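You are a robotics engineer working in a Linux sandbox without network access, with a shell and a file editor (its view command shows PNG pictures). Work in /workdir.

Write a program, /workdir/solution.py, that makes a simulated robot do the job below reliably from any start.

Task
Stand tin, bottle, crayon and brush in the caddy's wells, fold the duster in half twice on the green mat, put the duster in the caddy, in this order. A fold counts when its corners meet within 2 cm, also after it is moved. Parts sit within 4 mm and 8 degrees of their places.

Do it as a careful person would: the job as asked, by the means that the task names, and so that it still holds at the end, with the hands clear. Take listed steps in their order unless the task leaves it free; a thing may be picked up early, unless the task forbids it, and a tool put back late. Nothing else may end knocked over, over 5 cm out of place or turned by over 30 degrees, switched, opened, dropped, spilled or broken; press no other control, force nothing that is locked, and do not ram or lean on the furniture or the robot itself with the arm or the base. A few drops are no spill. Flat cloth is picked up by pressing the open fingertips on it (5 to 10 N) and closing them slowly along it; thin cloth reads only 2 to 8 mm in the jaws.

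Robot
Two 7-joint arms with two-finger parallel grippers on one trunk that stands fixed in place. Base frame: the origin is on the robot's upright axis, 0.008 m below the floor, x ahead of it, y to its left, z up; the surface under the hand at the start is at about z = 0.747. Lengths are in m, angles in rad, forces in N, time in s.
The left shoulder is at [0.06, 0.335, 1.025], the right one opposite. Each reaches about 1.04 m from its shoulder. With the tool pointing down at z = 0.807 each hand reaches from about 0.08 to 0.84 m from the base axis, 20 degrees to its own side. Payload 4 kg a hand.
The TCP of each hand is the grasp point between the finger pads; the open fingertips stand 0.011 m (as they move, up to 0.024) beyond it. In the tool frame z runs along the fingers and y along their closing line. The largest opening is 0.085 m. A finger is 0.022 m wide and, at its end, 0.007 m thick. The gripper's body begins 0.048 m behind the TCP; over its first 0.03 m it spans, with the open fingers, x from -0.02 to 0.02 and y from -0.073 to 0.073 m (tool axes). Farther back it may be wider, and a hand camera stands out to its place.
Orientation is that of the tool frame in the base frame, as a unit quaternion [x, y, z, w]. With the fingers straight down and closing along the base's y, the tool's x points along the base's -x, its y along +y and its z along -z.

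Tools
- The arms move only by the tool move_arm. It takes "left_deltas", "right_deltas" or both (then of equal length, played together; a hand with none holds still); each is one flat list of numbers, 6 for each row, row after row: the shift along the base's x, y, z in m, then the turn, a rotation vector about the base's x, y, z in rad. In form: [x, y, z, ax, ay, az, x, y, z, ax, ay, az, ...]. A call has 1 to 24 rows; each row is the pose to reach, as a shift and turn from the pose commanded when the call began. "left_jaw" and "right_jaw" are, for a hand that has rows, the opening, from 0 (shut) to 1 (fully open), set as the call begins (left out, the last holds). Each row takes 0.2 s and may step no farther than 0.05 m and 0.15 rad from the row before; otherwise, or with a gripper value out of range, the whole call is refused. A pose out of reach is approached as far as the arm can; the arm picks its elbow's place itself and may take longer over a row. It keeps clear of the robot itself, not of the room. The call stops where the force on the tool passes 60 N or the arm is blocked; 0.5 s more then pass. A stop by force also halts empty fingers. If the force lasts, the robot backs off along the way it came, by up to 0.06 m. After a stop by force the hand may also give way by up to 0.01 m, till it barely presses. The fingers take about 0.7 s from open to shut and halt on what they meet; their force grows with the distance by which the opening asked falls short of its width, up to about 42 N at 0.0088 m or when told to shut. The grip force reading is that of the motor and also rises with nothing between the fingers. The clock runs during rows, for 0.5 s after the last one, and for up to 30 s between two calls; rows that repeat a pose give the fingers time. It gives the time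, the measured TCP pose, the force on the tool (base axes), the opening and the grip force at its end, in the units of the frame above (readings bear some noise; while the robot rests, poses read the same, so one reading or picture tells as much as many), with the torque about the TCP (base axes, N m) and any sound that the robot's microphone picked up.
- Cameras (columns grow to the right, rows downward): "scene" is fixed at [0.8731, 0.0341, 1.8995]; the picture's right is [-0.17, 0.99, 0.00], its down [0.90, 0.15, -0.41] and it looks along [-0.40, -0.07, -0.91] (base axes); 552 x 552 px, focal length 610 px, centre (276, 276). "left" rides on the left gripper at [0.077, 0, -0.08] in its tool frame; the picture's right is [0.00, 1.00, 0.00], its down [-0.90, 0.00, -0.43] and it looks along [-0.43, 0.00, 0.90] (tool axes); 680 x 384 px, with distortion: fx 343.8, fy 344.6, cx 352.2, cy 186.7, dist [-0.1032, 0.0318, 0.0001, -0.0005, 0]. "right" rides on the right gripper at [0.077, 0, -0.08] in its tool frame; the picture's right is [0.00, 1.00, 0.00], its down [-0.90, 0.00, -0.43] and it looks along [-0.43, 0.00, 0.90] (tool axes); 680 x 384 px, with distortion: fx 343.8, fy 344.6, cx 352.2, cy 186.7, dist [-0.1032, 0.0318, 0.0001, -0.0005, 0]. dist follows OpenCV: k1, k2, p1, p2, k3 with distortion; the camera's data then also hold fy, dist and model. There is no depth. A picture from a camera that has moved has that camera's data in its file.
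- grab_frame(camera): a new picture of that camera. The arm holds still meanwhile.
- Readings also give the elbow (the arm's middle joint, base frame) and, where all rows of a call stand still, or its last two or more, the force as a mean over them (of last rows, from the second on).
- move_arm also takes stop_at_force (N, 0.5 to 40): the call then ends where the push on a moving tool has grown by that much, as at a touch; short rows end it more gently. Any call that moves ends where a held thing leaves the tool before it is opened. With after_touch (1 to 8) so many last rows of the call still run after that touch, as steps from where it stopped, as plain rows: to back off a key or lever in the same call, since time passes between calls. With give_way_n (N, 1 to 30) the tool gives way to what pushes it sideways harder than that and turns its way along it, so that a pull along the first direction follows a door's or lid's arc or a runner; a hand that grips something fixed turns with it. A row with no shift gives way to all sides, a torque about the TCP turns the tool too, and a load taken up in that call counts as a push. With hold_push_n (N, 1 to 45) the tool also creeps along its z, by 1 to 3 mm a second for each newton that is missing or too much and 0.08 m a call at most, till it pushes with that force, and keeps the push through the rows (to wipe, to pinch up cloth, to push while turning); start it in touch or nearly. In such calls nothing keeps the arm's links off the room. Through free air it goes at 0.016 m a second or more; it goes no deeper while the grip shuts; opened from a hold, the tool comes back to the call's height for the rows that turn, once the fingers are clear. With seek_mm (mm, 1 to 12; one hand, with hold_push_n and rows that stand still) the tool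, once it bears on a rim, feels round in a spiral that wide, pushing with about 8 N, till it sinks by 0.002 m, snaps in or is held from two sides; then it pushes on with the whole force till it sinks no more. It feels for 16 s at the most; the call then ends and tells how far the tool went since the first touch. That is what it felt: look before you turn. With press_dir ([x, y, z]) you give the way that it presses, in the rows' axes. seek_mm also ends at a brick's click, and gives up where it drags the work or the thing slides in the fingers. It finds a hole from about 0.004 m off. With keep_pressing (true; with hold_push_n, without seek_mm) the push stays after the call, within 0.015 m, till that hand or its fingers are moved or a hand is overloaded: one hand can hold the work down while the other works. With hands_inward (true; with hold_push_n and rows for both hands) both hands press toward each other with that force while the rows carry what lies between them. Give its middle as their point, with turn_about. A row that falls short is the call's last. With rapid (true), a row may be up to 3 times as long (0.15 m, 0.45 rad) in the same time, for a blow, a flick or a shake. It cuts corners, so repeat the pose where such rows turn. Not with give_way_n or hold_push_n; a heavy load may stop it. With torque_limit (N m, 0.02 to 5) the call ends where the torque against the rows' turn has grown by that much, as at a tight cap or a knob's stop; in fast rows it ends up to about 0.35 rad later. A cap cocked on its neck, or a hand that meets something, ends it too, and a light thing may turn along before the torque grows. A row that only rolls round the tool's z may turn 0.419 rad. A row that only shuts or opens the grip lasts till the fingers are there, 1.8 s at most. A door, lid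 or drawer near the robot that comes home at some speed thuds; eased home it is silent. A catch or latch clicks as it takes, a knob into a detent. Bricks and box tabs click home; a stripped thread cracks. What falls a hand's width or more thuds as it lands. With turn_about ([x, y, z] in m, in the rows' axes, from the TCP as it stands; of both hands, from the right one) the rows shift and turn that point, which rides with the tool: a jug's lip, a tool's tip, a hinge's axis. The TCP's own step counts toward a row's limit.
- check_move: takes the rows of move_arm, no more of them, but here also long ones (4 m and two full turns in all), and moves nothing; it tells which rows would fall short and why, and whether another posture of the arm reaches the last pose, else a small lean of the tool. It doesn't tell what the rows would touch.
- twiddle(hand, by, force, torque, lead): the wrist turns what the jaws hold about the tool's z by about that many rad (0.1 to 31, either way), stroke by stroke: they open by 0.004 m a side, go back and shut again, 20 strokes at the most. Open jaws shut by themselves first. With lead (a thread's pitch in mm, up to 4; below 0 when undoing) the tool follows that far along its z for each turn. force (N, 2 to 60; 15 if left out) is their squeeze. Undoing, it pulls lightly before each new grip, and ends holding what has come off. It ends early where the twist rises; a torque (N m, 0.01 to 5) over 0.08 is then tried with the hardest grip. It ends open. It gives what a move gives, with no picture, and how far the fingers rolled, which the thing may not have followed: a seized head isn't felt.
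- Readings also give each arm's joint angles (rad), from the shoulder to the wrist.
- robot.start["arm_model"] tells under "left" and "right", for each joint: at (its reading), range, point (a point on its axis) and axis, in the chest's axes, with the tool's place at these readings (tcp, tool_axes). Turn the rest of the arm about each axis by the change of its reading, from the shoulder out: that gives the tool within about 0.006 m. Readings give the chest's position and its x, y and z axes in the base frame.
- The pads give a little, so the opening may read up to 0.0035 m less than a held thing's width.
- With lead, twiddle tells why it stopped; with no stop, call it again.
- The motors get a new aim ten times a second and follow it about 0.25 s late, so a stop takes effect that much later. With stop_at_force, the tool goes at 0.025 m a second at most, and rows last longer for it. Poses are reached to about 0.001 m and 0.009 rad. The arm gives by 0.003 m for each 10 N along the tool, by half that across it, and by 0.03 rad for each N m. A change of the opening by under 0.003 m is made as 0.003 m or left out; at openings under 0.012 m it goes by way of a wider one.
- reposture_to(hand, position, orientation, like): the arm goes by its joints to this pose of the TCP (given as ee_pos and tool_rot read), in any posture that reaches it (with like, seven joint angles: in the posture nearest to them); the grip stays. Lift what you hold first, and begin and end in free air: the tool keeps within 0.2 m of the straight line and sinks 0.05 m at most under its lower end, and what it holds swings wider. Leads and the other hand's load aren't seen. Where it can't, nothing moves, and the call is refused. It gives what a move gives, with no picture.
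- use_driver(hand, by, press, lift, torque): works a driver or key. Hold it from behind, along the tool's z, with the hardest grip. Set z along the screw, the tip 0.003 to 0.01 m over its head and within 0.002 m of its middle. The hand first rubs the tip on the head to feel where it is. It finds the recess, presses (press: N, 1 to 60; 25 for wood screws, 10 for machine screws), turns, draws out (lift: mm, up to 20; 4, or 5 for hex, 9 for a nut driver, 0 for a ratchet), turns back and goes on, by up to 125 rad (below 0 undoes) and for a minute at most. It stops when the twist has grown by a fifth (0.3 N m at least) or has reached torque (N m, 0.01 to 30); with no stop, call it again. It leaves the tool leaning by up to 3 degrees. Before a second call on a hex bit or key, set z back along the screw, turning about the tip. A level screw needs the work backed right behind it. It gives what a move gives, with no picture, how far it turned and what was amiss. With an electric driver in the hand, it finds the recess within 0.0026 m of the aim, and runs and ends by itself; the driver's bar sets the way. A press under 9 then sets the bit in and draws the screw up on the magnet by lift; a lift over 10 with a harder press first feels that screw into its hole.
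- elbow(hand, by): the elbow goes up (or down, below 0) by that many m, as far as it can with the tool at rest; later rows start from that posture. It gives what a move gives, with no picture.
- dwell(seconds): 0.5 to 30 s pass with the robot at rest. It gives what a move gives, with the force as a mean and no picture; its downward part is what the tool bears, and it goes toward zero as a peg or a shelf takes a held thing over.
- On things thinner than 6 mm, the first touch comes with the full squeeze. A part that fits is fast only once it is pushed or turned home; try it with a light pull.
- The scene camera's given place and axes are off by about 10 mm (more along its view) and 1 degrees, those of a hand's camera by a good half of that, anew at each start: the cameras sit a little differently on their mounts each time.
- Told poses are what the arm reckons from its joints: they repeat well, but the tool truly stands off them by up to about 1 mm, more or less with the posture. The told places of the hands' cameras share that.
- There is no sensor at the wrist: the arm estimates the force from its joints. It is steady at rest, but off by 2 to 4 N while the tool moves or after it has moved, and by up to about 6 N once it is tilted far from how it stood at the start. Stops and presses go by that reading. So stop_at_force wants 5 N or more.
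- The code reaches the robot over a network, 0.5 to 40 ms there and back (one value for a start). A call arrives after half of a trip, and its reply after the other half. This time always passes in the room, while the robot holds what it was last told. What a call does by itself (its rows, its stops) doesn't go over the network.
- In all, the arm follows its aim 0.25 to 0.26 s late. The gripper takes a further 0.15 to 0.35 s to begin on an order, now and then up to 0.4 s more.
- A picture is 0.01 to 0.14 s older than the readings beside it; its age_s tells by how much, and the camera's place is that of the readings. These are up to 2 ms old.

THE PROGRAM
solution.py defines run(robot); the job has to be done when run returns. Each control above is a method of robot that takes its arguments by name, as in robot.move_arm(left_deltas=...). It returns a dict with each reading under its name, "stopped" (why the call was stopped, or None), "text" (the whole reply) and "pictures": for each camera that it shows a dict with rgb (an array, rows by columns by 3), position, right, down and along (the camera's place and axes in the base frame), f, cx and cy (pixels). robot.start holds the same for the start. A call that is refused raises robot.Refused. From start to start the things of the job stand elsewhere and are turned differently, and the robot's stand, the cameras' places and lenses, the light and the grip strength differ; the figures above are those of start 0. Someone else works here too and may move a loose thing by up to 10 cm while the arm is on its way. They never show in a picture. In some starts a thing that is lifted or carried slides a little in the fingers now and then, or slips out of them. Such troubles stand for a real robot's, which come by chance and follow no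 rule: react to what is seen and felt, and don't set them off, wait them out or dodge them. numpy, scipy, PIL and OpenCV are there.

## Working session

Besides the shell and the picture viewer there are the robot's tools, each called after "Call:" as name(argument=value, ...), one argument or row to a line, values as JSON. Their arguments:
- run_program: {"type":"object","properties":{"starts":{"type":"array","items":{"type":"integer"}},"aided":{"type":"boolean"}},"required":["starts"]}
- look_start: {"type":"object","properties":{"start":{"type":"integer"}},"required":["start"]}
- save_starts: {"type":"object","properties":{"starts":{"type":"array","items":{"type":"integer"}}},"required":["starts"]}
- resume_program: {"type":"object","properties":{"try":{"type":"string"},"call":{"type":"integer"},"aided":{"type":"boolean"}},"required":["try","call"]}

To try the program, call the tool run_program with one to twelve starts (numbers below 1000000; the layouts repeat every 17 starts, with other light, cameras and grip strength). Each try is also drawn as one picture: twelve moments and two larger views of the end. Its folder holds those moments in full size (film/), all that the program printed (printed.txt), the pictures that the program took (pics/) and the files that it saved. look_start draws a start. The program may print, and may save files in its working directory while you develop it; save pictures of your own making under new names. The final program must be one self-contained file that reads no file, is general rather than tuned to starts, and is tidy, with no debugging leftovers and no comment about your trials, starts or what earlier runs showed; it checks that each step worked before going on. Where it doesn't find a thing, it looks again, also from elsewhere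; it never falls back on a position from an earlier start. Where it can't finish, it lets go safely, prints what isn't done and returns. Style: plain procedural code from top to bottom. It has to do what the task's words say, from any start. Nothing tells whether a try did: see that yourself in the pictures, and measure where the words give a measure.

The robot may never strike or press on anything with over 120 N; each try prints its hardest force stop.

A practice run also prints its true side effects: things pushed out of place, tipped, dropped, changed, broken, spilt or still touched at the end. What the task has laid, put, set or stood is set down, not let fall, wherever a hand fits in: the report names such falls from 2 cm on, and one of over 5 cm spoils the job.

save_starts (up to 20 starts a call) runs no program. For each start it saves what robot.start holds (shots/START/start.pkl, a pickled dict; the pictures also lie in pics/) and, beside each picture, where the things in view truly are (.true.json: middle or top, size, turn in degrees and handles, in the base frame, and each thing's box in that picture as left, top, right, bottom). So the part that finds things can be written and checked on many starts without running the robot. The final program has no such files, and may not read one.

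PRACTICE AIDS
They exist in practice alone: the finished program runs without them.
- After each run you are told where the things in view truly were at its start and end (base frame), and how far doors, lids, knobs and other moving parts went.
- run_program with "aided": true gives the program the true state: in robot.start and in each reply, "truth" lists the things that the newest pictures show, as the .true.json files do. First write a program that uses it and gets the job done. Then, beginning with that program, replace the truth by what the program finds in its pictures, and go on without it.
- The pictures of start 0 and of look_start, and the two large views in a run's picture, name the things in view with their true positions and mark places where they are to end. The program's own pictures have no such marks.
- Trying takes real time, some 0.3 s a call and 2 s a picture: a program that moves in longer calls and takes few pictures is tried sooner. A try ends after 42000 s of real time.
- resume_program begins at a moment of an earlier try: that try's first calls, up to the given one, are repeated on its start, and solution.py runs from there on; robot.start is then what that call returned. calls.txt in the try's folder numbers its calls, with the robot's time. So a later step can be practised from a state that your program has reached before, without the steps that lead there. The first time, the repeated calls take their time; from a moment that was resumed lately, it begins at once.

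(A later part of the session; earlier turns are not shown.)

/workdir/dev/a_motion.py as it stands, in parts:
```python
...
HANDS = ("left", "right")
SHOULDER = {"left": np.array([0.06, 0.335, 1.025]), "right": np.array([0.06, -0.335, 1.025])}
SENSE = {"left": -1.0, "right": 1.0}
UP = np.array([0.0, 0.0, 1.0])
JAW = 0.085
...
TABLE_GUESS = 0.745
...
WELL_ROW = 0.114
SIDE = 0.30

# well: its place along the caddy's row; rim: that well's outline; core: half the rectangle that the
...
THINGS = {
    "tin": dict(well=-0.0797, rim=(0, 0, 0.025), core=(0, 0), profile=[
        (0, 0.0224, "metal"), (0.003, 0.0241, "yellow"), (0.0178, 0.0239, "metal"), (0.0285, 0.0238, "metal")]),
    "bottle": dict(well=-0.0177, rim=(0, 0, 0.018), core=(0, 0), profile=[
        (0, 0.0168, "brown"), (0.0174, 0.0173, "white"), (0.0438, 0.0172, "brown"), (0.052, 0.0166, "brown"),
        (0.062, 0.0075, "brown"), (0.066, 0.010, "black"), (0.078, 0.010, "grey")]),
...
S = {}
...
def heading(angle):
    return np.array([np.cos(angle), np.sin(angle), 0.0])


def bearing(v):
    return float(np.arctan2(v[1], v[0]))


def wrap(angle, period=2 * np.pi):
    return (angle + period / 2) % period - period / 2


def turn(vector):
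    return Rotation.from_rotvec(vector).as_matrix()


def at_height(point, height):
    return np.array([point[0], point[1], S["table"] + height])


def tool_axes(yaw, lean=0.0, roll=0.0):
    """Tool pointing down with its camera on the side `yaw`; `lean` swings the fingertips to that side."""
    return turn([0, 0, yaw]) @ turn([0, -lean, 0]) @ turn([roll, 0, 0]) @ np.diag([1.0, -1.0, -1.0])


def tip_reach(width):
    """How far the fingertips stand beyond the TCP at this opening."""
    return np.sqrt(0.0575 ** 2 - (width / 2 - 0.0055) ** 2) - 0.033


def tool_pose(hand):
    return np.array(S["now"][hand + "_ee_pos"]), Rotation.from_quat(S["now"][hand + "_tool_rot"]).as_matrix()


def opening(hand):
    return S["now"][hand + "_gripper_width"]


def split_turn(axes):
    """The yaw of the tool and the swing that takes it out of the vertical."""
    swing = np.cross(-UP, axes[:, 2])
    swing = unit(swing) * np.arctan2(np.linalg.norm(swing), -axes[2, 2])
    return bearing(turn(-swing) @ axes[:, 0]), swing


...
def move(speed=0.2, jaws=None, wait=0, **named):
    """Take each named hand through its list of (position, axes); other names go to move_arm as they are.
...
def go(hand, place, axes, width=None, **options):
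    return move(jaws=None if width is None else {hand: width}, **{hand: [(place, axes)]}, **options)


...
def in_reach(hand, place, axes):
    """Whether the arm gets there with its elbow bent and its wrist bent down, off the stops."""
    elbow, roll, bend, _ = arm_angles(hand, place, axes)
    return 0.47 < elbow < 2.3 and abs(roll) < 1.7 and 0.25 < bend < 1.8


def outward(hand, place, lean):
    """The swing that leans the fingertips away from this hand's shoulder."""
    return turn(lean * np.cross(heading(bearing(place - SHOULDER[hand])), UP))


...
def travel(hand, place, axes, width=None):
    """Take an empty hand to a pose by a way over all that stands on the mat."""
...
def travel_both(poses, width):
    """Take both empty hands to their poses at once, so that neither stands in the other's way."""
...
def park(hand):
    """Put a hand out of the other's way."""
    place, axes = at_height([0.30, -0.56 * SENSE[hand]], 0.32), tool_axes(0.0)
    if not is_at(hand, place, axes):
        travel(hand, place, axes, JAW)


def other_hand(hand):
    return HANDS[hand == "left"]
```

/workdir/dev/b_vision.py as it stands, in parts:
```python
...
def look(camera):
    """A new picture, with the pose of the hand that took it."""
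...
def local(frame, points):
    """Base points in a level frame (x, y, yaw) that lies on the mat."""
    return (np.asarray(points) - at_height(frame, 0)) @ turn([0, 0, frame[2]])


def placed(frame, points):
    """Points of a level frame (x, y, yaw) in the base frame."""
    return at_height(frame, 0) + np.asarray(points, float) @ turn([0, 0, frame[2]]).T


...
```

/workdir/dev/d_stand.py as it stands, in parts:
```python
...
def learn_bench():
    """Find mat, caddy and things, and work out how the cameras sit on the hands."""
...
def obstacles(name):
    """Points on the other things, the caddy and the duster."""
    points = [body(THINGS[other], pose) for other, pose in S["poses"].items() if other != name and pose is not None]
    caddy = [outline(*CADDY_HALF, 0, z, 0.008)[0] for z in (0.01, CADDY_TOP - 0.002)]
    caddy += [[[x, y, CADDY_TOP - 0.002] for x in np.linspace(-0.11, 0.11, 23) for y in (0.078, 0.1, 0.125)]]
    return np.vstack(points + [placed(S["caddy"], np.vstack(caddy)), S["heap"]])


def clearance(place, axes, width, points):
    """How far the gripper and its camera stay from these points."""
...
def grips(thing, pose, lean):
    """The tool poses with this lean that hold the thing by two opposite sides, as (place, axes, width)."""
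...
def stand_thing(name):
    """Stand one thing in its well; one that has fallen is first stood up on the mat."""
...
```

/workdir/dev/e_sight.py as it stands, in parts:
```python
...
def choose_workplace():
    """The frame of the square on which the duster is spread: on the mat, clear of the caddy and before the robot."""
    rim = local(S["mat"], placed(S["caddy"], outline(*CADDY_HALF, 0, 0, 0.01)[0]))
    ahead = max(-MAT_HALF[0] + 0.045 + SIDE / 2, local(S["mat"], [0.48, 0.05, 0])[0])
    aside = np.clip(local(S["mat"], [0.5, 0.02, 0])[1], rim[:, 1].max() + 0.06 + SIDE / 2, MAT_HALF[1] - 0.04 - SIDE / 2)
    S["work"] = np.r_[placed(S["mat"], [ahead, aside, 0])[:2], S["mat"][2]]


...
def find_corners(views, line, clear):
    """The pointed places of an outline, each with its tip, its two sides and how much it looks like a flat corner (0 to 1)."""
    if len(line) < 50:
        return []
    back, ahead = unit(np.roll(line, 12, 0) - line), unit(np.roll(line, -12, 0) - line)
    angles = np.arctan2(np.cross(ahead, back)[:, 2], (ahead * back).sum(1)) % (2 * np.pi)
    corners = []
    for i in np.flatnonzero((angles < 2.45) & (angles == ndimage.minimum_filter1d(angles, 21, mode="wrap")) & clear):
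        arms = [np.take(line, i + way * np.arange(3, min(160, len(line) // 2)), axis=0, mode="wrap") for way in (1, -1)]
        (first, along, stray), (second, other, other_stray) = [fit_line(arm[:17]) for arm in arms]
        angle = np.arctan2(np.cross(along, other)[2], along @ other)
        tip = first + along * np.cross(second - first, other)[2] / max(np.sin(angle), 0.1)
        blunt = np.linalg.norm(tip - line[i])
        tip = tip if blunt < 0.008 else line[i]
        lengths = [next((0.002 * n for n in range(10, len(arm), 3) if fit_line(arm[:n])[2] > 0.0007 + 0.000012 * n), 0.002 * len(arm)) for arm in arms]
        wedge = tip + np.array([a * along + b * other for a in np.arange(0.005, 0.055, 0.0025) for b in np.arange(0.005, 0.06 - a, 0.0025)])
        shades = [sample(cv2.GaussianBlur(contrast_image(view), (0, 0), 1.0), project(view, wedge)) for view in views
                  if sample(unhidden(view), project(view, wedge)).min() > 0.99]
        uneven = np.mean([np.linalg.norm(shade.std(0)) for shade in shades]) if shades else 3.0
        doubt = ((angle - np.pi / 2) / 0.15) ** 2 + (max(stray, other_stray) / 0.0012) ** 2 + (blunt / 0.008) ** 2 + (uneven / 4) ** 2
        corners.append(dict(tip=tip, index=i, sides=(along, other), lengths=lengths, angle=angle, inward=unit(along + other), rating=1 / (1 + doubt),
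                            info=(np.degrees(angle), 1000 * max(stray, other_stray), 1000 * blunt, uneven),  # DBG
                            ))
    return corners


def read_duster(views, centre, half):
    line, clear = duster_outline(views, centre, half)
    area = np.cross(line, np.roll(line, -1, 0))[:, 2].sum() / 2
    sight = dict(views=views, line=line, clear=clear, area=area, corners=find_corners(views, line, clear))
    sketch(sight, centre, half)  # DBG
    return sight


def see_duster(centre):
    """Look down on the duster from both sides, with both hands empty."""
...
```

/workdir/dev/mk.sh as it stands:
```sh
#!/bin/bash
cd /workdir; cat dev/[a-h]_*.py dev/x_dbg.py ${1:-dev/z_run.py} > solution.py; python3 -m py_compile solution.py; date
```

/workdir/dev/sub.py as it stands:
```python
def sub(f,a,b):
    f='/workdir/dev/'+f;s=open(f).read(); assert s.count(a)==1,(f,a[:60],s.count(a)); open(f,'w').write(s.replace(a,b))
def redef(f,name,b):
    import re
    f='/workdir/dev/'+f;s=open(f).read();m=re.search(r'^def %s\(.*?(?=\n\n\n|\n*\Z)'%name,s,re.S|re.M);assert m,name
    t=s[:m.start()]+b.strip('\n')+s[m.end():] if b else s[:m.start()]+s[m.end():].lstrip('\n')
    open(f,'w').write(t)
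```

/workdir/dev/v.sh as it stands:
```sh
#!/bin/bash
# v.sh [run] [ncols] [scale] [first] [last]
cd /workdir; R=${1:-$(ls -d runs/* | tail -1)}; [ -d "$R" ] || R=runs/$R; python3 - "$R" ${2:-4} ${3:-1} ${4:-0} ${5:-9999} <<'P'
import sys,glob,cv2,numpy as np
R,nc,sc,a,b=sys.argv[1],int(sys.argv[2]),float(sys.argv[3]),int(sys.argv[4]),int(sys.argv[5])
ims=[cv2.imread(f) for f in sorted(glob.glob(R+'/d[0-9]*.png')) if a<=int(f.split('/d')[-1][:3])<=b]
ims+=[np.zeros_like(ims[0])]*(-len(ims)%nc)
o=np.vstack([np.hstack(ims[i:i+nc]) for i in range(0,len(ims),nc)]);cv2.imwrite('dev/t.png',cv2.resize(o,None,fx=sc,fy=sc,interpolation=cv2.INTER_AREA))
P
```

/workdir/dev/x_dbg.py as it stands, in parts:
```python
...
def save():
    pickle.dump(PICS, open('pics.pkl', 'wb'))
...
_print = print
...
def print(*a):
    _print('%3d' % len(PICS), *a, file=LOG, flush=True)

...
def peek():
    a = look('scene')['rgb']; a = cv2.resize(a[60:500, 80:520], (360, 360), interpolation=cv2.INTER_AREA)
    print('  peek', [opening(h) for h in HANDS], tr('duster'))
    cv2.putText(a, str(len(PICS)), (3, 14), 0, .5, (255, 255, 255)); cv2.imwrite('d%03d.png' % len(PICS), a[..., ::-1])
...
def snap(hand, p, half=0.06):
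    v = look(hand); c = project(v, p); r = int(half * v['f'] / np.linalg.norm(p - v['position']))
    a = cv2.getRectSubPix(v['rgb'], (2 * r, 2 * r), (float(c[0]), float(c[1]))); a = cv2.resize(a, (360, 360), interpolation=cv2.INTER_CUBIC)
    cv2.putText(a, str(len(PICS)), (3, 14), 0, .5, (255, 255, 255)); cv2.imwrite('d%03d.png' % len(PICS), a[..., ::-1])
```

View /workdir/dev/t.png

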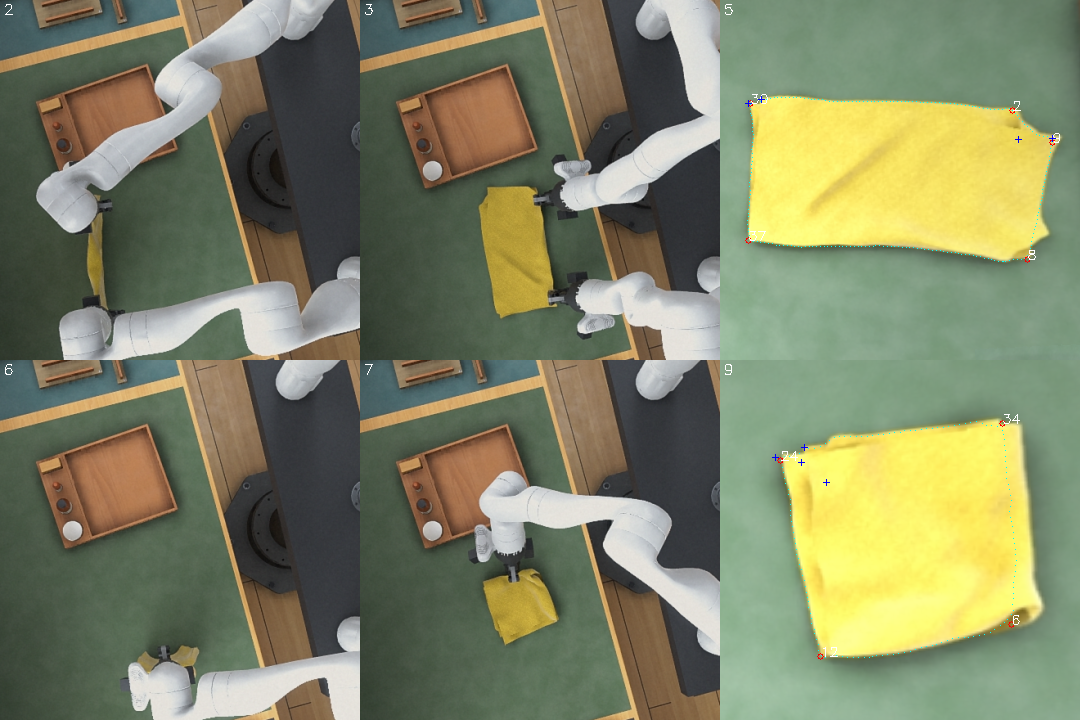

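```bash
cd /workdir; cat > dev/f_spread.py <<'P'


# ---------------------------------------------------------------- handling cloth

def tip_pose(spot, height, axes, width=0.0):
    """The tool pose whose fingertips are over the spot, their lowest edge at this height."""
    dip = np.abs(axes[2, :2]) @ [0.011, 0.007 + width / 2]
    return at_height(spot, height + dip) - tip_reach(width) * axes[:, 2], axes


def reaching_pose(hand, spot, height, axes):
    """As tip_pose with shut fingers, the tool leaning as far as the arm needs."""
    leaned = [outward(hand, spot, lean) @ axes for lean in sorted(np.arange(-10, 20) * 0.05, key=abs)]
    poses = [tip_pose(spot, height, each) for each in leaned]
    return next((pose for pose in poses if in_reach(hand, *pose) and in_reach(hand, pose[0] + 0.03 * UP, pose[1])), poses[0])


def standing(hands, by=0.0):
    return {hand: [(tool_pose(hand)[0] + by, tool_pose(hand)[1])] for hand in hands}


def hands_for(first, second):
    """The hands that reach these two places without crossing."""
    return HANDS if bearing(first + [0.2, 0, 0]) > bearing(second + [0.2, 0, 0]) else HANDS[::-1]


def pinch_axes(hand, spot, yaw, later=0.0):
    """Tool axes that put both fingertips on the spot, closing across `yaw`, with wrist room for a `later` turn; or None."""
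    points, choices = obstacles(None), []
    for each in (yaw, yaw + np.pi):
        twist = wrap(each - bearing(spot - SHOULDER[hand]))
        twist = max(abs(twist), abs(twist + later))
        for lean in np.arange(-6, 7) * 0.1:
            place, axes = tip_pose(spot, 0.0, tool_axes(each, lean), PINCH)
            if in_reach(hand, place, axes) and in_reach(hand, place + 0.11 * UP, axes) and clearance(place, axes, PINCH, points) > 0.004:
                choices.append((abs(lean) + 0.1 * twist + (twist > 2.5) + 0.2 * SENSE[hand] * axes[1, 0], axes))
    return min(choices, key=lambda choice: choice[0], default=(0, None))[1]


def holds_cloth(hand):
    return 0.0012 < opening(hand) < 0.02


def pinch(grips, width=PINCH, thickness=0.002):
    """Press the open fingertips on the cloth at each hand's (spot, axes), close them along it and lift a little.

    Tells whether the hands hold it."""
    for height, speed in ((0.03, 0.15), (0.003 + thickness, 0.05)):
        if not move(speed=speed, jaws=dict.fromkeys(grips, width),
                    **{hand: [tip_pose(spot, height, axes, width)] for hand, (spot, axes) in grips.items()}):
            return False
    move(wait=4, **PRESS, **standing(grips))
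    move(wait=6, jaws=dict.fromkeys(grips, 0.0), **PRESS, **standing(grips))
    move(speed=0.05, wait=1, **standing(grips, 0.012 * UP))
    print('   pinched', {hand: (grips[hand][0][:2].round(3), opening(hand)) for hand in grips})  # DBG
    return all(map(holds_cloth, grips))


def release(hands):
    """Open the fingers a little where they are, and draw them back from the cloth."""
    move(jaws=dict.fromkeys(hands, 0.03), wait=4, **standing(hands))
    move(speed=0.12, **{hand: [(tool_pose(hand)[0] - 0.03 * tool_pose(hand)[1][:, 2] + 0.02 * UP, tool_pose(hand)[1])] for hand in hands})


def unpinch(hands):
    """Press the pinched cloth on the mat and open the fingers along it, which draws the pinched ridge flat."""
    poses = {}
    for hand in hands:
        place, axes = tool_pose(hand)
        spot = place + tip_reach(0) * axes[:, 2]
        poses[hand] = [tip_pose(spot, 0.004, tool_axes(bearing(axes[:, 0]), np.arcsin(axes[2, 0])))]
    if all(in_reach(hand, *poses[hand][0]) for hand in hands) and move(speed=0.05, **poses):
        move(wait=3, **PRESS, **standing(hands))
        move(wait=4, jaws=dict.fromkeys(hands, PINCH), **PRESS, **standing(hands))
        move(**standing(hands, 0.04 * UP))
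    else:
        release(hands)


def lay_out(ends, aims, direction, length, roll=0.0, floor=0.0):
    """Lift the pinched cloth till this length of it hangs, and draw it down along `direction` so that the hands end at `ends`.

    `aims` are the bearings that the hands' grips are to have, `roll` is how far the fingertips point back at the end."""
    run, top = length + 0.08, floor + length + 0.025

    def pose(hand, gone, height, part=0.0):
        axes = turn(part * roll * np.cross(UP, direction)) @ tool_axes(aims[hand] + S["grip"][hand])
        return reaching_pose(hand, ends[hand] - (run - gone) * direction, floor + height, axes)

    lifts = {}
    for hand in ends:
        place, axes = tool_pose(hand)
        lifts[hand] = [reaching_pose(hand, place, 0.8 * top, tool_axes(split_turn(axes)[0])), pose(hand, 0.0, length + 0.025)]
    if not move(speed=0.14, wait=4, **lifts) or not all(map(holds_cloth, ends)):
        return False
    drops = [(0.02, length + 0.005), (0.08, length - 0.02), (0.08 + 0.5 * length, 0.5 * length, 0.5), (run - 0.015, 0.024, 0.9), (run, 0.009, 1.0)]
    return move(speed=0.1, wait=1, **{hand: [pose(hand, *drop) for drop in drops] for hand in ends}) and all(map(holds_cloth, ends))


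def touch_pose(hand, spot, height):
    """The tool pose that has the shut fingertips at this height over the spot, with the camera on the hand's own side."""
    return reaching_pose(hand, spot, height, tool_axes(S["work"][2] - SENSE[hand] * np.pi / 2))


def drag(ways):
    """Press the shut fingertips on the cloth and draw it over the mat; `ways` has a start and an end for each hand."""
    starts = {hand: [touch_pose(hand, way[0], height) for height in (0.05, 0.02, 0.01, 0.004)] for hand, way in ways.items()}
    if move(speed=0.15, jaws=dict.fromkeys(ways, 0.0), **starts):
        move(wait=3, **PRESS, **standing(ways))
        move(speed=0.06, **PRESS, **{hand: [touch_pose(hand, way[1], 0.0015)] for hand, way in ways.items()})
    move(speed=0.12, **standing(ways, 0.045 * UP))


# ---------------------------------------------------------------- spreading the duster

def see_closely(hand, spot):
    """The duster's outline round a spot, from above it."""
    yaw = S["work"][2] - SENSE[hand] * np.pi / 2
    travel(hand, *touch_pose(hand, spot - 0.02 * heading(yaw), 0.16), JAW)
    return read_duster([look(hand)], spot, 0.14)


def corner_toward(sight, out):
    """The corner at which the outline reaches farthest along `out`, or None where it ends blunt."""
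    farthest = (sight["line"] @ out).max(initial=-1)
    pointed = [corner for corner in sight["corners"] if corner["pointed"] and corner["tip"] @ out > farthest - 0.008 and corner["inward"] @ out < -0.85]
    return max(pointed, key=lambda corner: corner["rating"], default=None)


def blunt_end(sight, out):
    """The middle of the fold at which the outline ends along `out`, and the depth of the flap that such a fold hides."""
    line = sight["line"]
    end = line[line @ out > (line @ out).max() - 0.01]
    return end.mean(0), np.clip(np.ptp(end @ np.cross(UP, out)) / 2 - 0.005, 0.015, 0.06)


def open_corner(hand, near, out):
    """Look where a corner should point along `out`; roll it out if it is tucked under. Gives the corner, or None."""
    for attempt in range(4):
        sight = see_closely(hand, near)
        corner = corner_toward(sight, out)
        if corner or attempt == 3 or sight["area"] < 0.003:
            return corner
        near, depth = blunt_end(sight, out)
        behind, way = near - (depth + 0.022) * out, (2 * depth + 0.035) * out
        print('   untuck', attempt, near.round(3), round(depth, 3))  # DBG
        axes = pinch_axes(hand, behind - 0.02 * out, bearing(out) + np.pi / 2)
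        if attempt == 1 and axes is not None and pinch({hand: (behind - 0.02 * out, axes)}):
            move(speed=0.06, **{hand: [tip_pose(behind - 0.02 * out - part * way, height, axes) for part, height in ((0.1, 0.02 + depth), (0.7, 0.008), (1, 0.004))]})
            unpinch([hand])
        else:
            drag({hand: (behind, behind - way)})
        snap(hand, behind - 0.5 * way, 0.1)  # DBG
        drag({hand: (near - 0.018 * out - way, near - 0.008 * out)})


def take_corner(hand, corner, aim):
    """Look closely at a corner and pinch it; `aim` is the bearing that it is to point in later. Tells whether the hand has it."""
    close = [each for each in see_closely(hand, corner["tip"])["corners"] if np.linalg.norm(each["tip"] - corner["tip"]) < 0.035]
    if not close:
        return False
    seen = min(close, key=lambda each: np.linalg.norm(each["tip"] - corner["tip"]))
    return take_cloth(hand, seen["tip"] + 0.032 * seen["inward"], bearing(-seen["inward"]), aim)


def take_cloth(hand, spot, ridge, aim, width=PINCH, thickness=0.002):
    """Pinch a ridge with this bearing at the spot; `aim` is the bearing that it is to have later."""
    axes = pinch_axes(hand, spot, ridge, wrap(aim - ridge))
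    if axes is None or not travel(hand, *tip_pose(spot, 0.11, axes), width):
        return False
    S["grip"][hand] = split_turn(axes)[0] - ridge
    return pinch({hand: (spot, axes)}, width, thickness)


def lay_by_corners(way):
    """Lay the duster, held by two neighbouring corners, on the workplace: `way` is 1 to end far from the robot, -1 near it."""
    work, inset = S["work"], SIDE / 2 - 0.03
    ends = {hand: placed(work, [way * inset, -SENSE[hand] * inset, 0]) for hand in HANDS}
    aims = {hand: bearing(ends[hand] - at_height(work, 0)) for hand in HANDS}
    return lay_out(ends, aims, way * heading(work[2]), SIDE - 0.03)


def open_out(corner):
    """Hang the duster by a corner, then by that and the hem opposite, then by two neighbouring corners, laying it down each time."""
    work = S["work"]
    park("right")
    aim, end, length = work[2] + 0.8, placed(work, [0.18, 0.16, 0]), np.sqrt(2) * SIDE - 0.04
    if not (take_corner("left", corner, aim) and lay_out({"left": end}, {"left": aim}, heading(aim), length)):
        return False
    peek()  # DBG
    opposite = open_corner("right", end - length * heading(aim), -heading(aim))
    if not opposite:
        return False
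    hem, across = opposite["sides"][0], np.cross(UP, opposite["sides"][0])
    between = (SIDE - 0.11) * hem + (SIDE - 0.07) * across
    aims = {"left": work[2] + np.pi / 2, "right": work[2] + np.pi / 2 + bearing(hem) - bearing(between)}
    ends = {hand: placed(work, [0.14, -SENSE[hand] * (np.linalg.norm(between) / 2 + 0.004), 0]) for hand in HANDS}
    if not (take_cloth("right", opposite["tip"] + 0.08 * hem + 0.02 * across, bearing(hem), aims["right"])
            and lay_out(ends, aims, heading(work[2]), 0.74 * SIDE)):
        return False
    peek()  # DBG
    unpinch(["right"])
    neighbour = open_corner("right", placed(work, [0.14 - 0.72 * SIDE, 0, 0]), -heading(work[2] - 0.12))
    return (bool(neighbour) and take_cloth("right", neighbour["tip"] + 0.032 * neighbour["inward"], bearing(-neighbour["inward"]), work[2] - 0.75 * np.pi)
            and lay_by_corners(-1))


def put_down():
    """Lower what the hands still hold of the duster onto the mat, and let go."""
    holding = [hand for hand in HANDS if holds_cloth(hand)]
    poses = {}
    for hand in holding:
        place, axes = tool_pose(hand)
        spot = placed(S["work"], np.clip(local(S["work"], place + tip_reach(0) * axes[:, 2]), -0.18, 0.18))
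        poses[hand] = [reaching_pose(hand, spot, 0.012, tool_axes(split_turn(axes)[0]))]
    if holding:
        move(speed=0.12, **poses)
        unpinch(holding)


def diagonals(sight):
    """The four directions in which the corners of a nearly open duster should point, anticlockwise."""
    angle = np.radians(cv2.minAreaRect((1000 * sight["line"][:, :2]).astype(np.float32))[2])
    return [heading(angle + np.pi / 4 + quarter * np.pi / 2) for quarter in range(4)]


def pull_flat(tips, outs, first):
    """Draw two opposite corners to where those of a flat square would lie."""
    ways = {}
    for hand, k in zip(hands_for(tips[first], tips[first + 2]), (first, first + 2)):
        ways[hand] = (tips[k] - 0.03 * outs[k], tips.mean(0) + (SIDE / np.sqrt(2) - 0.028) * outs[k])
    travel_both({hand: touch_pose(hand, ways[hand][0], 0.12) for hand in HANDS}, 0.0)
    drag(ways)


def spread_duster():
    """Get the duster to lie open and flat on the mat. Gives its four corners, anticlockwise."""
    centre, pulls = S["heap"].mean(0) if len(S["heap"]) else at_height(S["work"], 0), 0
    for round_ in range(16):
        sight = see_duster(centre)
        centre, outs = sight["line"].mean(0), diagonals(sight)
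        corners = [corner_toward(sight, out) for out in outs]
        print('ROUND', round_, S["now"]["time"], [bool(c) for c in corners])  # DBG
        if sight["area"] > 0.72 * SIDE ** 2 and all(corners):
            tips = np.array([corner["tip"] for corner in corners])
            sides = np.linalg.norm(tips - np.roll(tips, 1, 0), axis=1)
            spans = np.linalg.norm(tips[:2] - tips[2:], axis=1)
            print('   sides', sides.round(3), spans.round(3))  # DBG
            if sides.min() > SIDE - 0.005 or pulls > 1:
                return tips
            for first in np.argsort(spans):
                pull_flat(tips, outs, first)
            pulls += 1
        elif sight["area"] > 0.72 * SIDE ** 2:
            out = outs[corners.index(None)]
            near = blunt_end(sight, out)[0]
            hand = hands_for(near, centre)[0]
            park(other_hand(hand))
            if not open_corner(hand, near, out):
                raise RuntimeError("a corner would not open")
        else:
            if round_ > 1:
                raise RuntimeError("the duster would not open")
            open_out(max(sight["corners"], key=lambda corner: corner["rating"]))
            put_down()
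            centre = at_height(S["work"], 0)
    raise RuntimeError("the duster would not lie flat")
P
cat > dev/z_run.py <<'P'


def run(robot):
    S.clear()
    S.update(robot=robot, now=robot.start, table=TABLE_GUESS, poses={}, grip={},
             mount={camera: np.zeros(6) for camera in HANDS + ("scene",)})
    try:
        learn_bench()
        for name in THINGS:
            stand_thing(name)
        choose_workplace()
        print('CLOTH', S["work"].round(3))
        tips = spread_duster()
    except RuntimeError as e:
        print('FAILED', e); _print('FAILED', e)
    finally:
        save()
P
python3 - <<'P'
exec(open('dev/sub.py').read())
sub('a_motion.py','SIDE = 0.30\n','SIDE = 0.314\nPINCH = 0.044\nPRESS = dict(hold_push_n=7, press_dir=[0, 0, -1])\n')
sub('e_sight.py','[0.48, 0.05, 0]','[0.52, 0.05, 0]')
sub('e_sight.py','''rating=1 / (1 + doubt),
                            info=(np.degrees(angle), 1000 * max(stray, other_stray), 1000 * blunt, uneven),  # DBG
                            ))''','''rating=1 / (1 + doubt),
                            pointed=1.05 < angle < 1.85 and blunt < 0.006))
        corners[-1]["info"] = (np.degrees(angle), 1000 * max(stray, other_stray), 1000 * blunt, uneven)  # DBG''')
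sub('e_sight.py','''            return sight
''','''            S["heap"] = np.zeros((0, 3))
            return sight
''')
P
dev/mk.sh
```

```text
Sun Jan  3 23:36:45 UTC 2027
```

Call:
run_program(
  starts=[0,3,9,12],
  aided=true,
)

```text
start 0: the program ran to its end; ended at 392 s after 223 calls; force stops 0; side effects: none; picture: runs/025_start0/film.png
truly, at the start (base frame, m): caddy middle [0.52, -0.303, 0.76], turned -90.0 degrees; wax tin middle [0.63, -0.096, 0.762], turned 56.0 degrees; oil bottle middle [0.489, 0.094, 0.787], turned 161.0 degrees; filler crayon middle [0.357, -0.073, 0.78], turned -85.0 degrees; buffing brush middle [0.454, -0.053, 0.764], turned -118.0 degrees; duster middle [0.513, 0.213, 0.764], its own corners [[0.633, 0.247, 0.749], [0.535, 0.224, 0.748], [0.391, 0.116, 0.748], [0.512, 0.274, 0.748]], 25% lying open; green mat top [0.649, -0.023, 0.747], turned 89.0 degrees; caddy top [0.487, -0.303, 0.752], turned 90.0 degrees; short divider middle [0.572, -0.536, 0.763], turned -91.0 degrees
truly, at the end (base frame, m): caddy middle [0.52, -0.303, 0.76], turned -90.0 degrees; wax tin middle [0.634, -0.222, 0.774], turned 44.0 degrees; oil bottle middle [0.635, -0.284, 0.799], turned 164.0 degrees; filler crayon middle [0.635, -0.336, 0.792], turned 171.0 degrees; buffing brush middle [0.635, -0.391, 0.776], turned -179.0 degrees; duster middle [0.56, 0.06, 0.75], its own corners [[0.715, -0.1, 0.75], [0.404, -0.083, 0.748], [0.415, 0.227, 0.752], [0.686, 0.191, 0.766]], 91% lying open; green mat top [0.649, -0.023, 0.747], turned 89.0 degrees; caddy top [0.487, -0.303, 0.752], turned 90.0 degrees; drawer pull middle [0.371, -0.562, 0.768], turned -91.0 degrees; drawer pull middle [0.37, -0.622,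 0.768], turned -91.0 degrees; long divider middle [0.445, -0.588, 0.763], turned -91.0 degrees; drawer end middle [0.343, -0.831, 0.776], turned -91.0 degrees; short divider middle [0.571, -0.578, 0.763], turned -91.0 degrees; short divider middle [0.572, -0.536, 0.763], turned -91.0 degrees; drawer face middle [0.407, -0.833, 0.772], turned -91.0 degrees; scrap tray middle [0.447, 0.472, 0.758], turned -91.0 degrees
FAILED a corner would not open

start 3: the program ran to its end; ended at 320 s after 175 calls; force stops 0; side effects: none; picture: runs/025_start3/film.png
truly, at the start (base frame, m): caddy middle [0.572, -0.255, 0.747], turned -89.0 degrees; wax tin middle [0.335, -0.208, 0.749], turned 110.0 degrees; oil bottle middle [0.563, -0.01, 0.774], turned 88.0 degrees; filler crayon middle [0.345, -0.102, 0.767], turned 124.0 degrees; buffing brush middle [0.424, 0.009, 0.751], turned 34.0 degrees; duster middle [0.537, 0.18, 0.754], its own corners [[0.644, 0.217, 0.735], [0.554, 0.187, 0.735], [0.489, 0.108, 0.739], [0.551, 0.218, 0.745]], 20% lying open; green mat top [0.622, -0.061, 0.734], turned 88.0 degrees; caddy top [0.539, -0.256, 0.739], turned 91.0 degrees; scrap tray middle [0.422, 0.435, 0.745], turned -92.0 degrees; short divider middle [0.543, -0.573, 0.75], turned -92.0 degrees
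truly, at the end (base frame, m): caddy middle [0.572, -0.255, 0.747], turned -89.0 degrees; wax tin middle [0.685, -0.173, 0.761], turned 8.0 degrees; oil bottle middle [0.686, -0.234, 0.786], turned 107.0 degrees; duster middle [0.656, 0.181, 0.746], its own corners [[0.629, 0.193, 0.736], [0.69, 0.3, 0.735], [0.673, 0.194, 0.735], [0.58, 0.003, 0.742]], 28% lying open; green mat top [0.622, -0.061, 0.734], turned 88.0 degrees; caddy top [0.539, -0.256, 0.739], turned 91.0 degrees; shelf unit middle [0.59, 0.566, 0.782], turned -92.0 degrees; scrap tray middle [0.422, 0.435, 0.745], turned -92.0 degrees; cherry insert middle [0.503, 0.576, 0.772], turned -92.0 degrees; split insert middle [0.721, 0.57, 0.737], turned -92.0 degrees
FAILED the duster would not open

start 9: the program ran to its end; ended at 576 s after 322 calls; force stops 0; side effects: none; picture: runs/025_start9/film.png
truly, at the start (base frame, m): caddy middle [0.65, -0.247, 0.748], turned -83.0 degrees; wax tin middle [0.73, 0.034, 0.749], turned 69.0 degrees; oil bottle middle [0.419, -0.089, 0.774], turned -35.0 degrees; filler crayon middle [0.628, -0.038, 0.768], turned 32.0 degrees; buffing brush middle [0.438, 0.008, 0.751], turned 139.0 degrees; duster middle [0.494, 0.223, 0.75], its own corners [[0.59, 0.293, 0.735], [0.486, 0.231, 0.735], [0.417, 0.109, 0.735], [0.555, 0.178, 0.735]], 26% lying open; green mat top [0.693, 0.015, 0.735], turned 104.0 degrees; caddy top [0.618, -0.251, 0.74], turned 97.0 degrees; scrap tray middle [0.362, 0.435, 0.746], turned -76.0 degrees
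truly, at the end (base frame, m): caddy middle [0.556, -0.26, 0.748], turned -84.0 degrees; wax tin middle [0.661, -0.167, 0.761], turned -134.0 degrees; oil bottle middle [0.668, -0.229, 0.786], turned -13.0 degrees; filler crayon middle [0.672, -0.281, 0.78], turned 63.0 degrees; buffing brush middle [0.68, -0.336, 0.763], turned 6.0 degrees; duster middle [0.512, 0.085, 0.746], its own corners [[0.367, 0.163, 0.735], [0.603, 0.099, 0.735], [0.428, -0.084, 0.735], [0.604, 0.084, 0.737]], 35% lying open; green mat top [0.693, 0.015, 0.735], turned 104.0 degrees; caddy top [0.523, -0.264, 0.74], turned 96.0 degrees; scrap tray middle [0.362, 0.435, 0.746], turned -76.0 degrees
FAILED the duster would not open

start 12: the program ran to its end; ended at 377 s after 211 calls; force stops 0; side effects: none; picture: runs/025_start12/film.png
truly, at the start (base frame, m): caddy middle [0.495, -0.105, 0.756], turned -176.0 degrees; wax tin middle [0.352, 0.119, 0.758], turned 85.0 degrees; oil bottle middle [0.624, 0.196, 0.783], turned 50.0 degrees; filler crayon middle [0.407, 0.155, 0.776], turned 40.0 degrees; buffing brush middle [0.576, 0.114, 0.76], turned -164.0 degrees; duster middle [0.473, 0.398, 0.765], its own corners [[0.573, 0.458, 0.744], [0.492, 0.406, 0.744], [0.38, 0.27, 0.744], [0.473, 0.454, 0.744]], 27% lying open; green mat top [0.607, 0.163, 0.743], turned 98.0 degrees; caddy top [0.493, -0.072, 0.748], turned 4.0 degrees; scrap tray middle [0.323, 0.616, 0.754], turned -82.0 degrees
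truly, at the end (base frame, m): caddy middle [0.495, -0.105, 0.756], turned -176.0 degrees; wax tin middle [0.583, -0.212, 0.77], turned 33.0 degrees; oil bottle middle [0.522, -0.217, 0.795], turned 39.0 degrees; filler crayon middle [0.471, -0.222, 0.788], turned -4.0 degrees; buffing brush middle [0.413, -0.226, 0.772], turned 95.0 degrees; duster middle [0.394, 0.335, 0.746], its own corners [[0.566, 0.206, 0.744], [0.489, 0.498, 0.752], [0.259, 0.344, 0.752], [0.254, 0.183, 0.751]], 80% lying open; green mat top [0.607, 0.163, 0.743], turned 98.0 degrees; caddy top [0.493, -0.072, 0.748], turned 4.0 degrees; scrap tray middle [0.323, 0.616, 0.754], turned -82.0 degrees; drawer pull middle [0.434, -0.475, 0.764], turned -82.0 degrees; drawer pull middle [0.425, -0.415, 0.764], turned -82.0 degrees; long divider middle [0.503, -0.429, 0.759], turned -82.0 degrees
FAILED a corner would not open
```

```bash
cd /workdir; cat > dev/l.sh <<'P'
#!/bin/bash
# cloth part of the log, short
cd /workdir; R=${1:-$(ls -d runs/* | tail -1)}; [ -d "$R" ] || R=runs/$R
(grep -q CLOTH $R/log.txt && sed -n '/CLOTH/,$p' $R/log.txt || cat $R/log.txt) | sed 's/ gf.*q \[[^]]*\]//' | grep -Ev "${2:-duster area|  corner |peek}" | cut -c1-${3:-170}
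P
for s in 0 12; do dev/l.sh 025_start$s; done; dev/v.sh 025_start0 7 0.7; cp dev/t.png dev/m0.png;  dev/v.sh 025_start12 7 0.7
```

```text
 36 CLOTH [ 0.52   0.033 -0.022]
 38 ROUND 0 196.3 [False, True, True, False]
 39    pinched {'left': (array([0.403, 0.146]), 0.0021)}
 41    pinched {'right': (array([ 0.478, -0.066]), 0.0017)}
 43    untuck 0 [0.454 0.038 0.748] 0.016
 45    pinched {'right': (array([0.454, 0.053]), 0.0021)}
 47 ROUND 1 323.6 [True, True, True, False]
 48    untuck 0 [0.643 0.145 0.748] 0.022
 50    untuck 1 [0.65  0.157 0.748] 0.021
 50    pinched {'left': (array([0.604, 0.114]), 0.0021)}
 52    untuck 2 [0.682 0.173 0.748] 0.019
 54 FAILED a corner would not open
 36 CLOTH [0.492 0.267 0.127]
 38 ROUND 0 202.2 [False, False, True, False]
 39    pinched {'left': (array([0.385, 0.303]), 0.002)}
 41    pinched {'right': (array([0.525, 0.156]), 0.002)}
 43    pinched {'right': (array([0.439, 0.273]), 0.002)}
 43   !short [0.355 0.375 0.829] 308.1 left [0.3519, 0.3831, 0.8305] F [0.0, -1.5, -1.8] w 0.03 
 43   !short [0.383 0.134 0.83 ] 308.1 right [0.3834, 0.1203, 0.8277] F [-0.7, 0.0, -1.7] w 0.0296 
 45 ROUND 1 313.5 [True, False, True, True]
 46    untuck 0 [0.324 0.371 0.744] 0.015
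 48    untuck 1 [0.309 0.384 0.744] 0.015
 48    pinched {'left': (array([0.354, 0.35 ]), 0.002)}
 50    untuck 2 [0.264 0.401 0.744] 0.015
 52 FAILED a corner would not open
```

View /workdir/dev/m0.png

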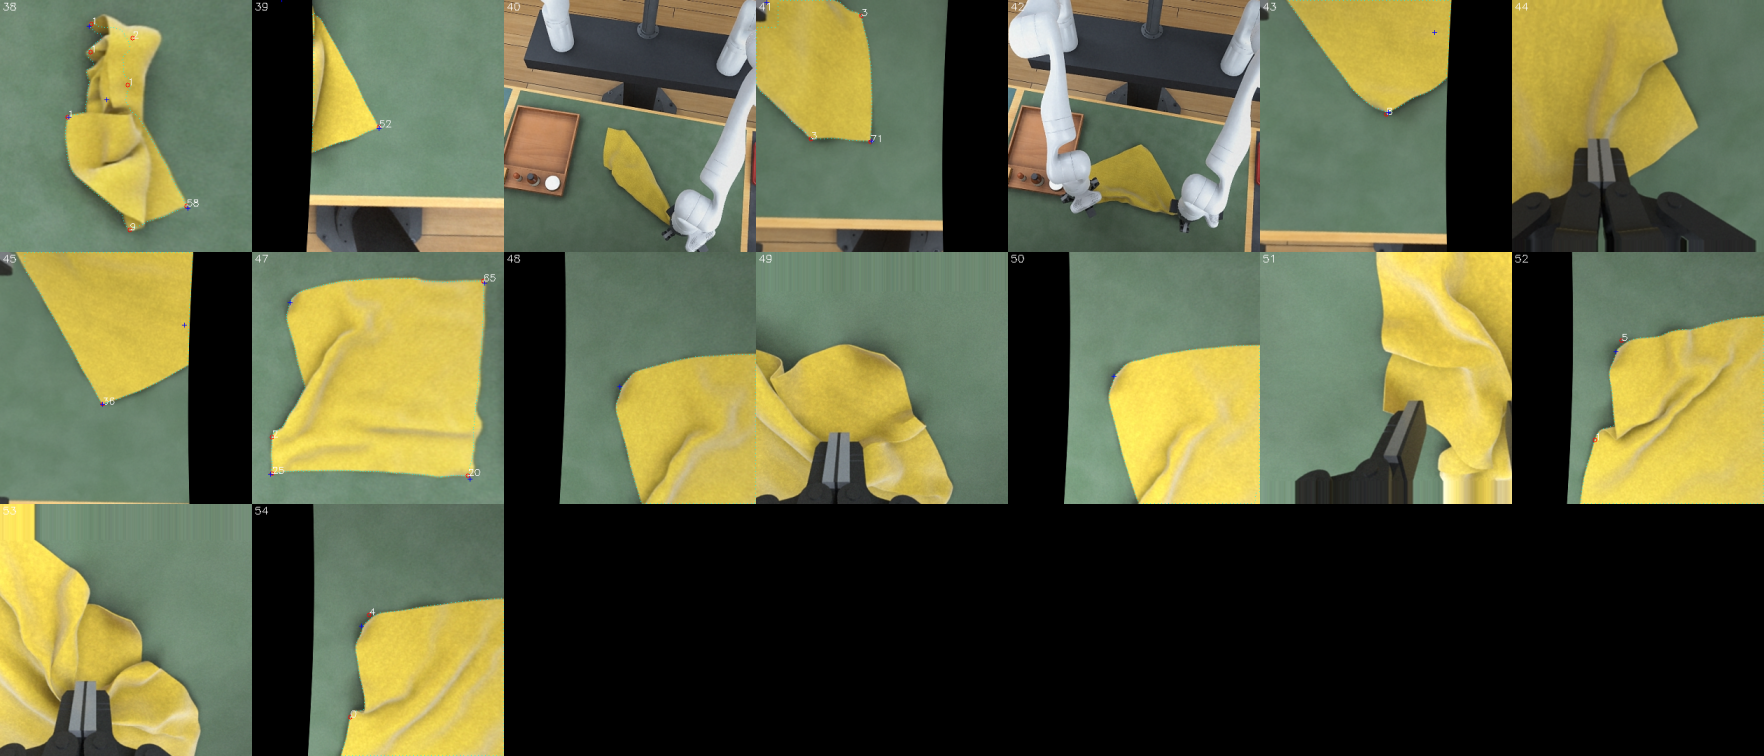

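View /workdir/dev/t.png

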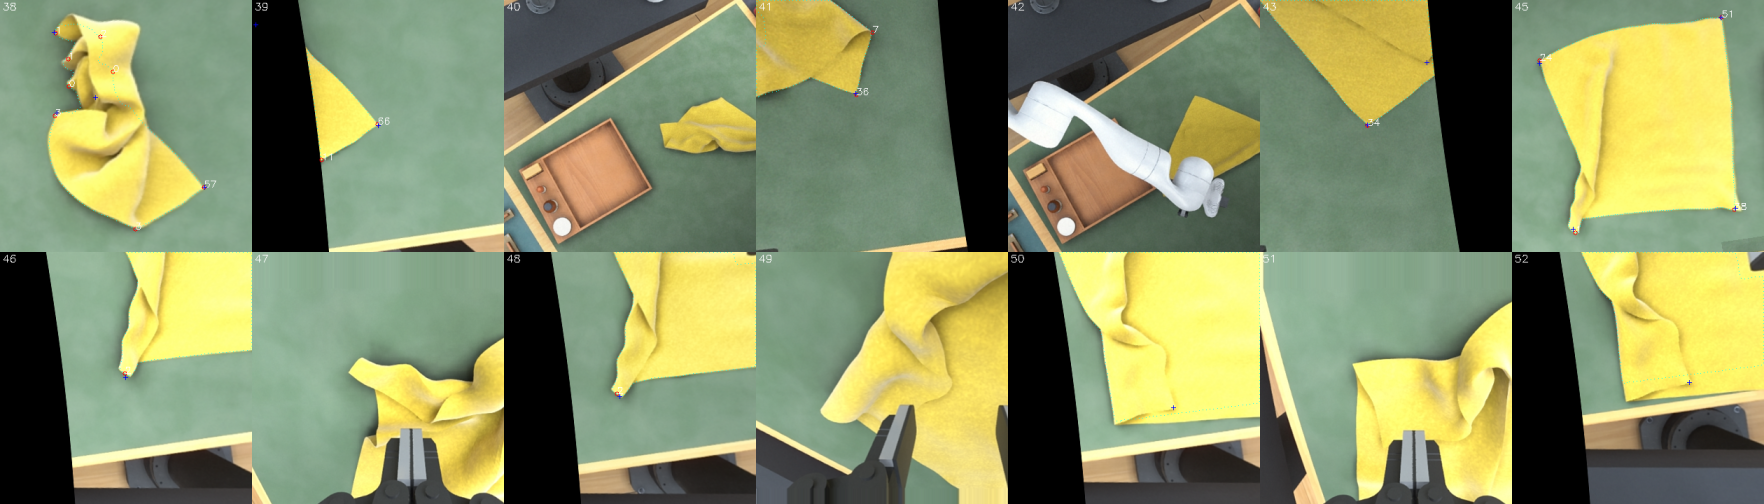

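```bash
cd /workdir; for s in 3 9; do dev/l.sh 025_start$s | grep -v untuck; done; dev/v.sh 025_start3 8 0.6; cp dev/t.png dev/m0.png;  dev/v.sh 025_start9 8 0.6 0 $(( $(grep CLOTH runs/025_start9/log.txt | awk '{print $1}') + 26 ))
```

```text
 36 CLOTH [ 0.521  0.083 -0.022]
 38 ROUND 0 202.2 [False, False, False, False]
 39    pinched {'left': (array([0.498, 0.216]), 0.0032)}
 41    pinched {'right': (array([0.557, 0.039]), 0.0024)}
 41   !stop 251.9 left [0.3514, 0.2505, 1.016] F [0.3, 0.3, 0.0] w 0.0 ['stopped in row 23 (left hand): the held thing left the tool; the commanded pose is now the measur
 41   !stop 251.9 right [0.3451, -0.0766, 1.0157] F [-0.3, 1.0, 0.7] w 0.0024 ['stopped in row 23 (left hand): the held thing left the tool; the commanded pose is now the
 45 ROUND 1 267.5 [False, False, False, False]
 46    pinched {'left': (array([ 0.324, -0.055]), 0.0048)}
 52 ROUND 2 319.5 [False, False, False, False]
 52 FAILED the duster would not open
 62 CLOTH [0.536 0.096 0.24 ]
 64 ROUND 0 282.6 [False, True, False, False]
 65    pinched {'left': (array([0.387, 0.159]), 0.0024)}
 67   !short [0.577 0.039 0.772] 337.9 right [0.5747, 0.0359, 0.7648] F [0.2, 0.4, -1.1] w 0.002 
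 67    pinched {'right': (array([0.575, 0.036]), 0.002)}
 69    pinched {'right': (array([0.569, 0.08 ]), 0.002)}
 71 ROUND 1 397.1 [False, False, True, False]
 72    pinched {'left': (array([ 0.594, -0.068]), 0.0024)}
 74    pinched {'right': (array([0.458, 0.045]), 0.0029)}
 78    pinched {'right': (array([0.601, 0.072]), 0.002)}
 78   !short [0.748 0.089 0.763] 505.6 right [0.6686, 0.0789, 0.7927] F [-1.9, -0.3, -0.1] w 0.002 ['right hand out of reach, approached as far as the arm can: row 14 (ro
 78   !short [0.668 0.079 0.843] 510.0 right [0.6661, 0.0775, 0.8338] F [0.7, 0.5, -0.8] w 0.0299 ['right hand out of reach, approached as far as the arm can: row 3 (row 
 82    pinched {'right': (array([0.479, 0.074]), 0.0029)}
 84 ROUND 2 575.5 [False, False, True, False]
 84 FAILED the duster would not open
```

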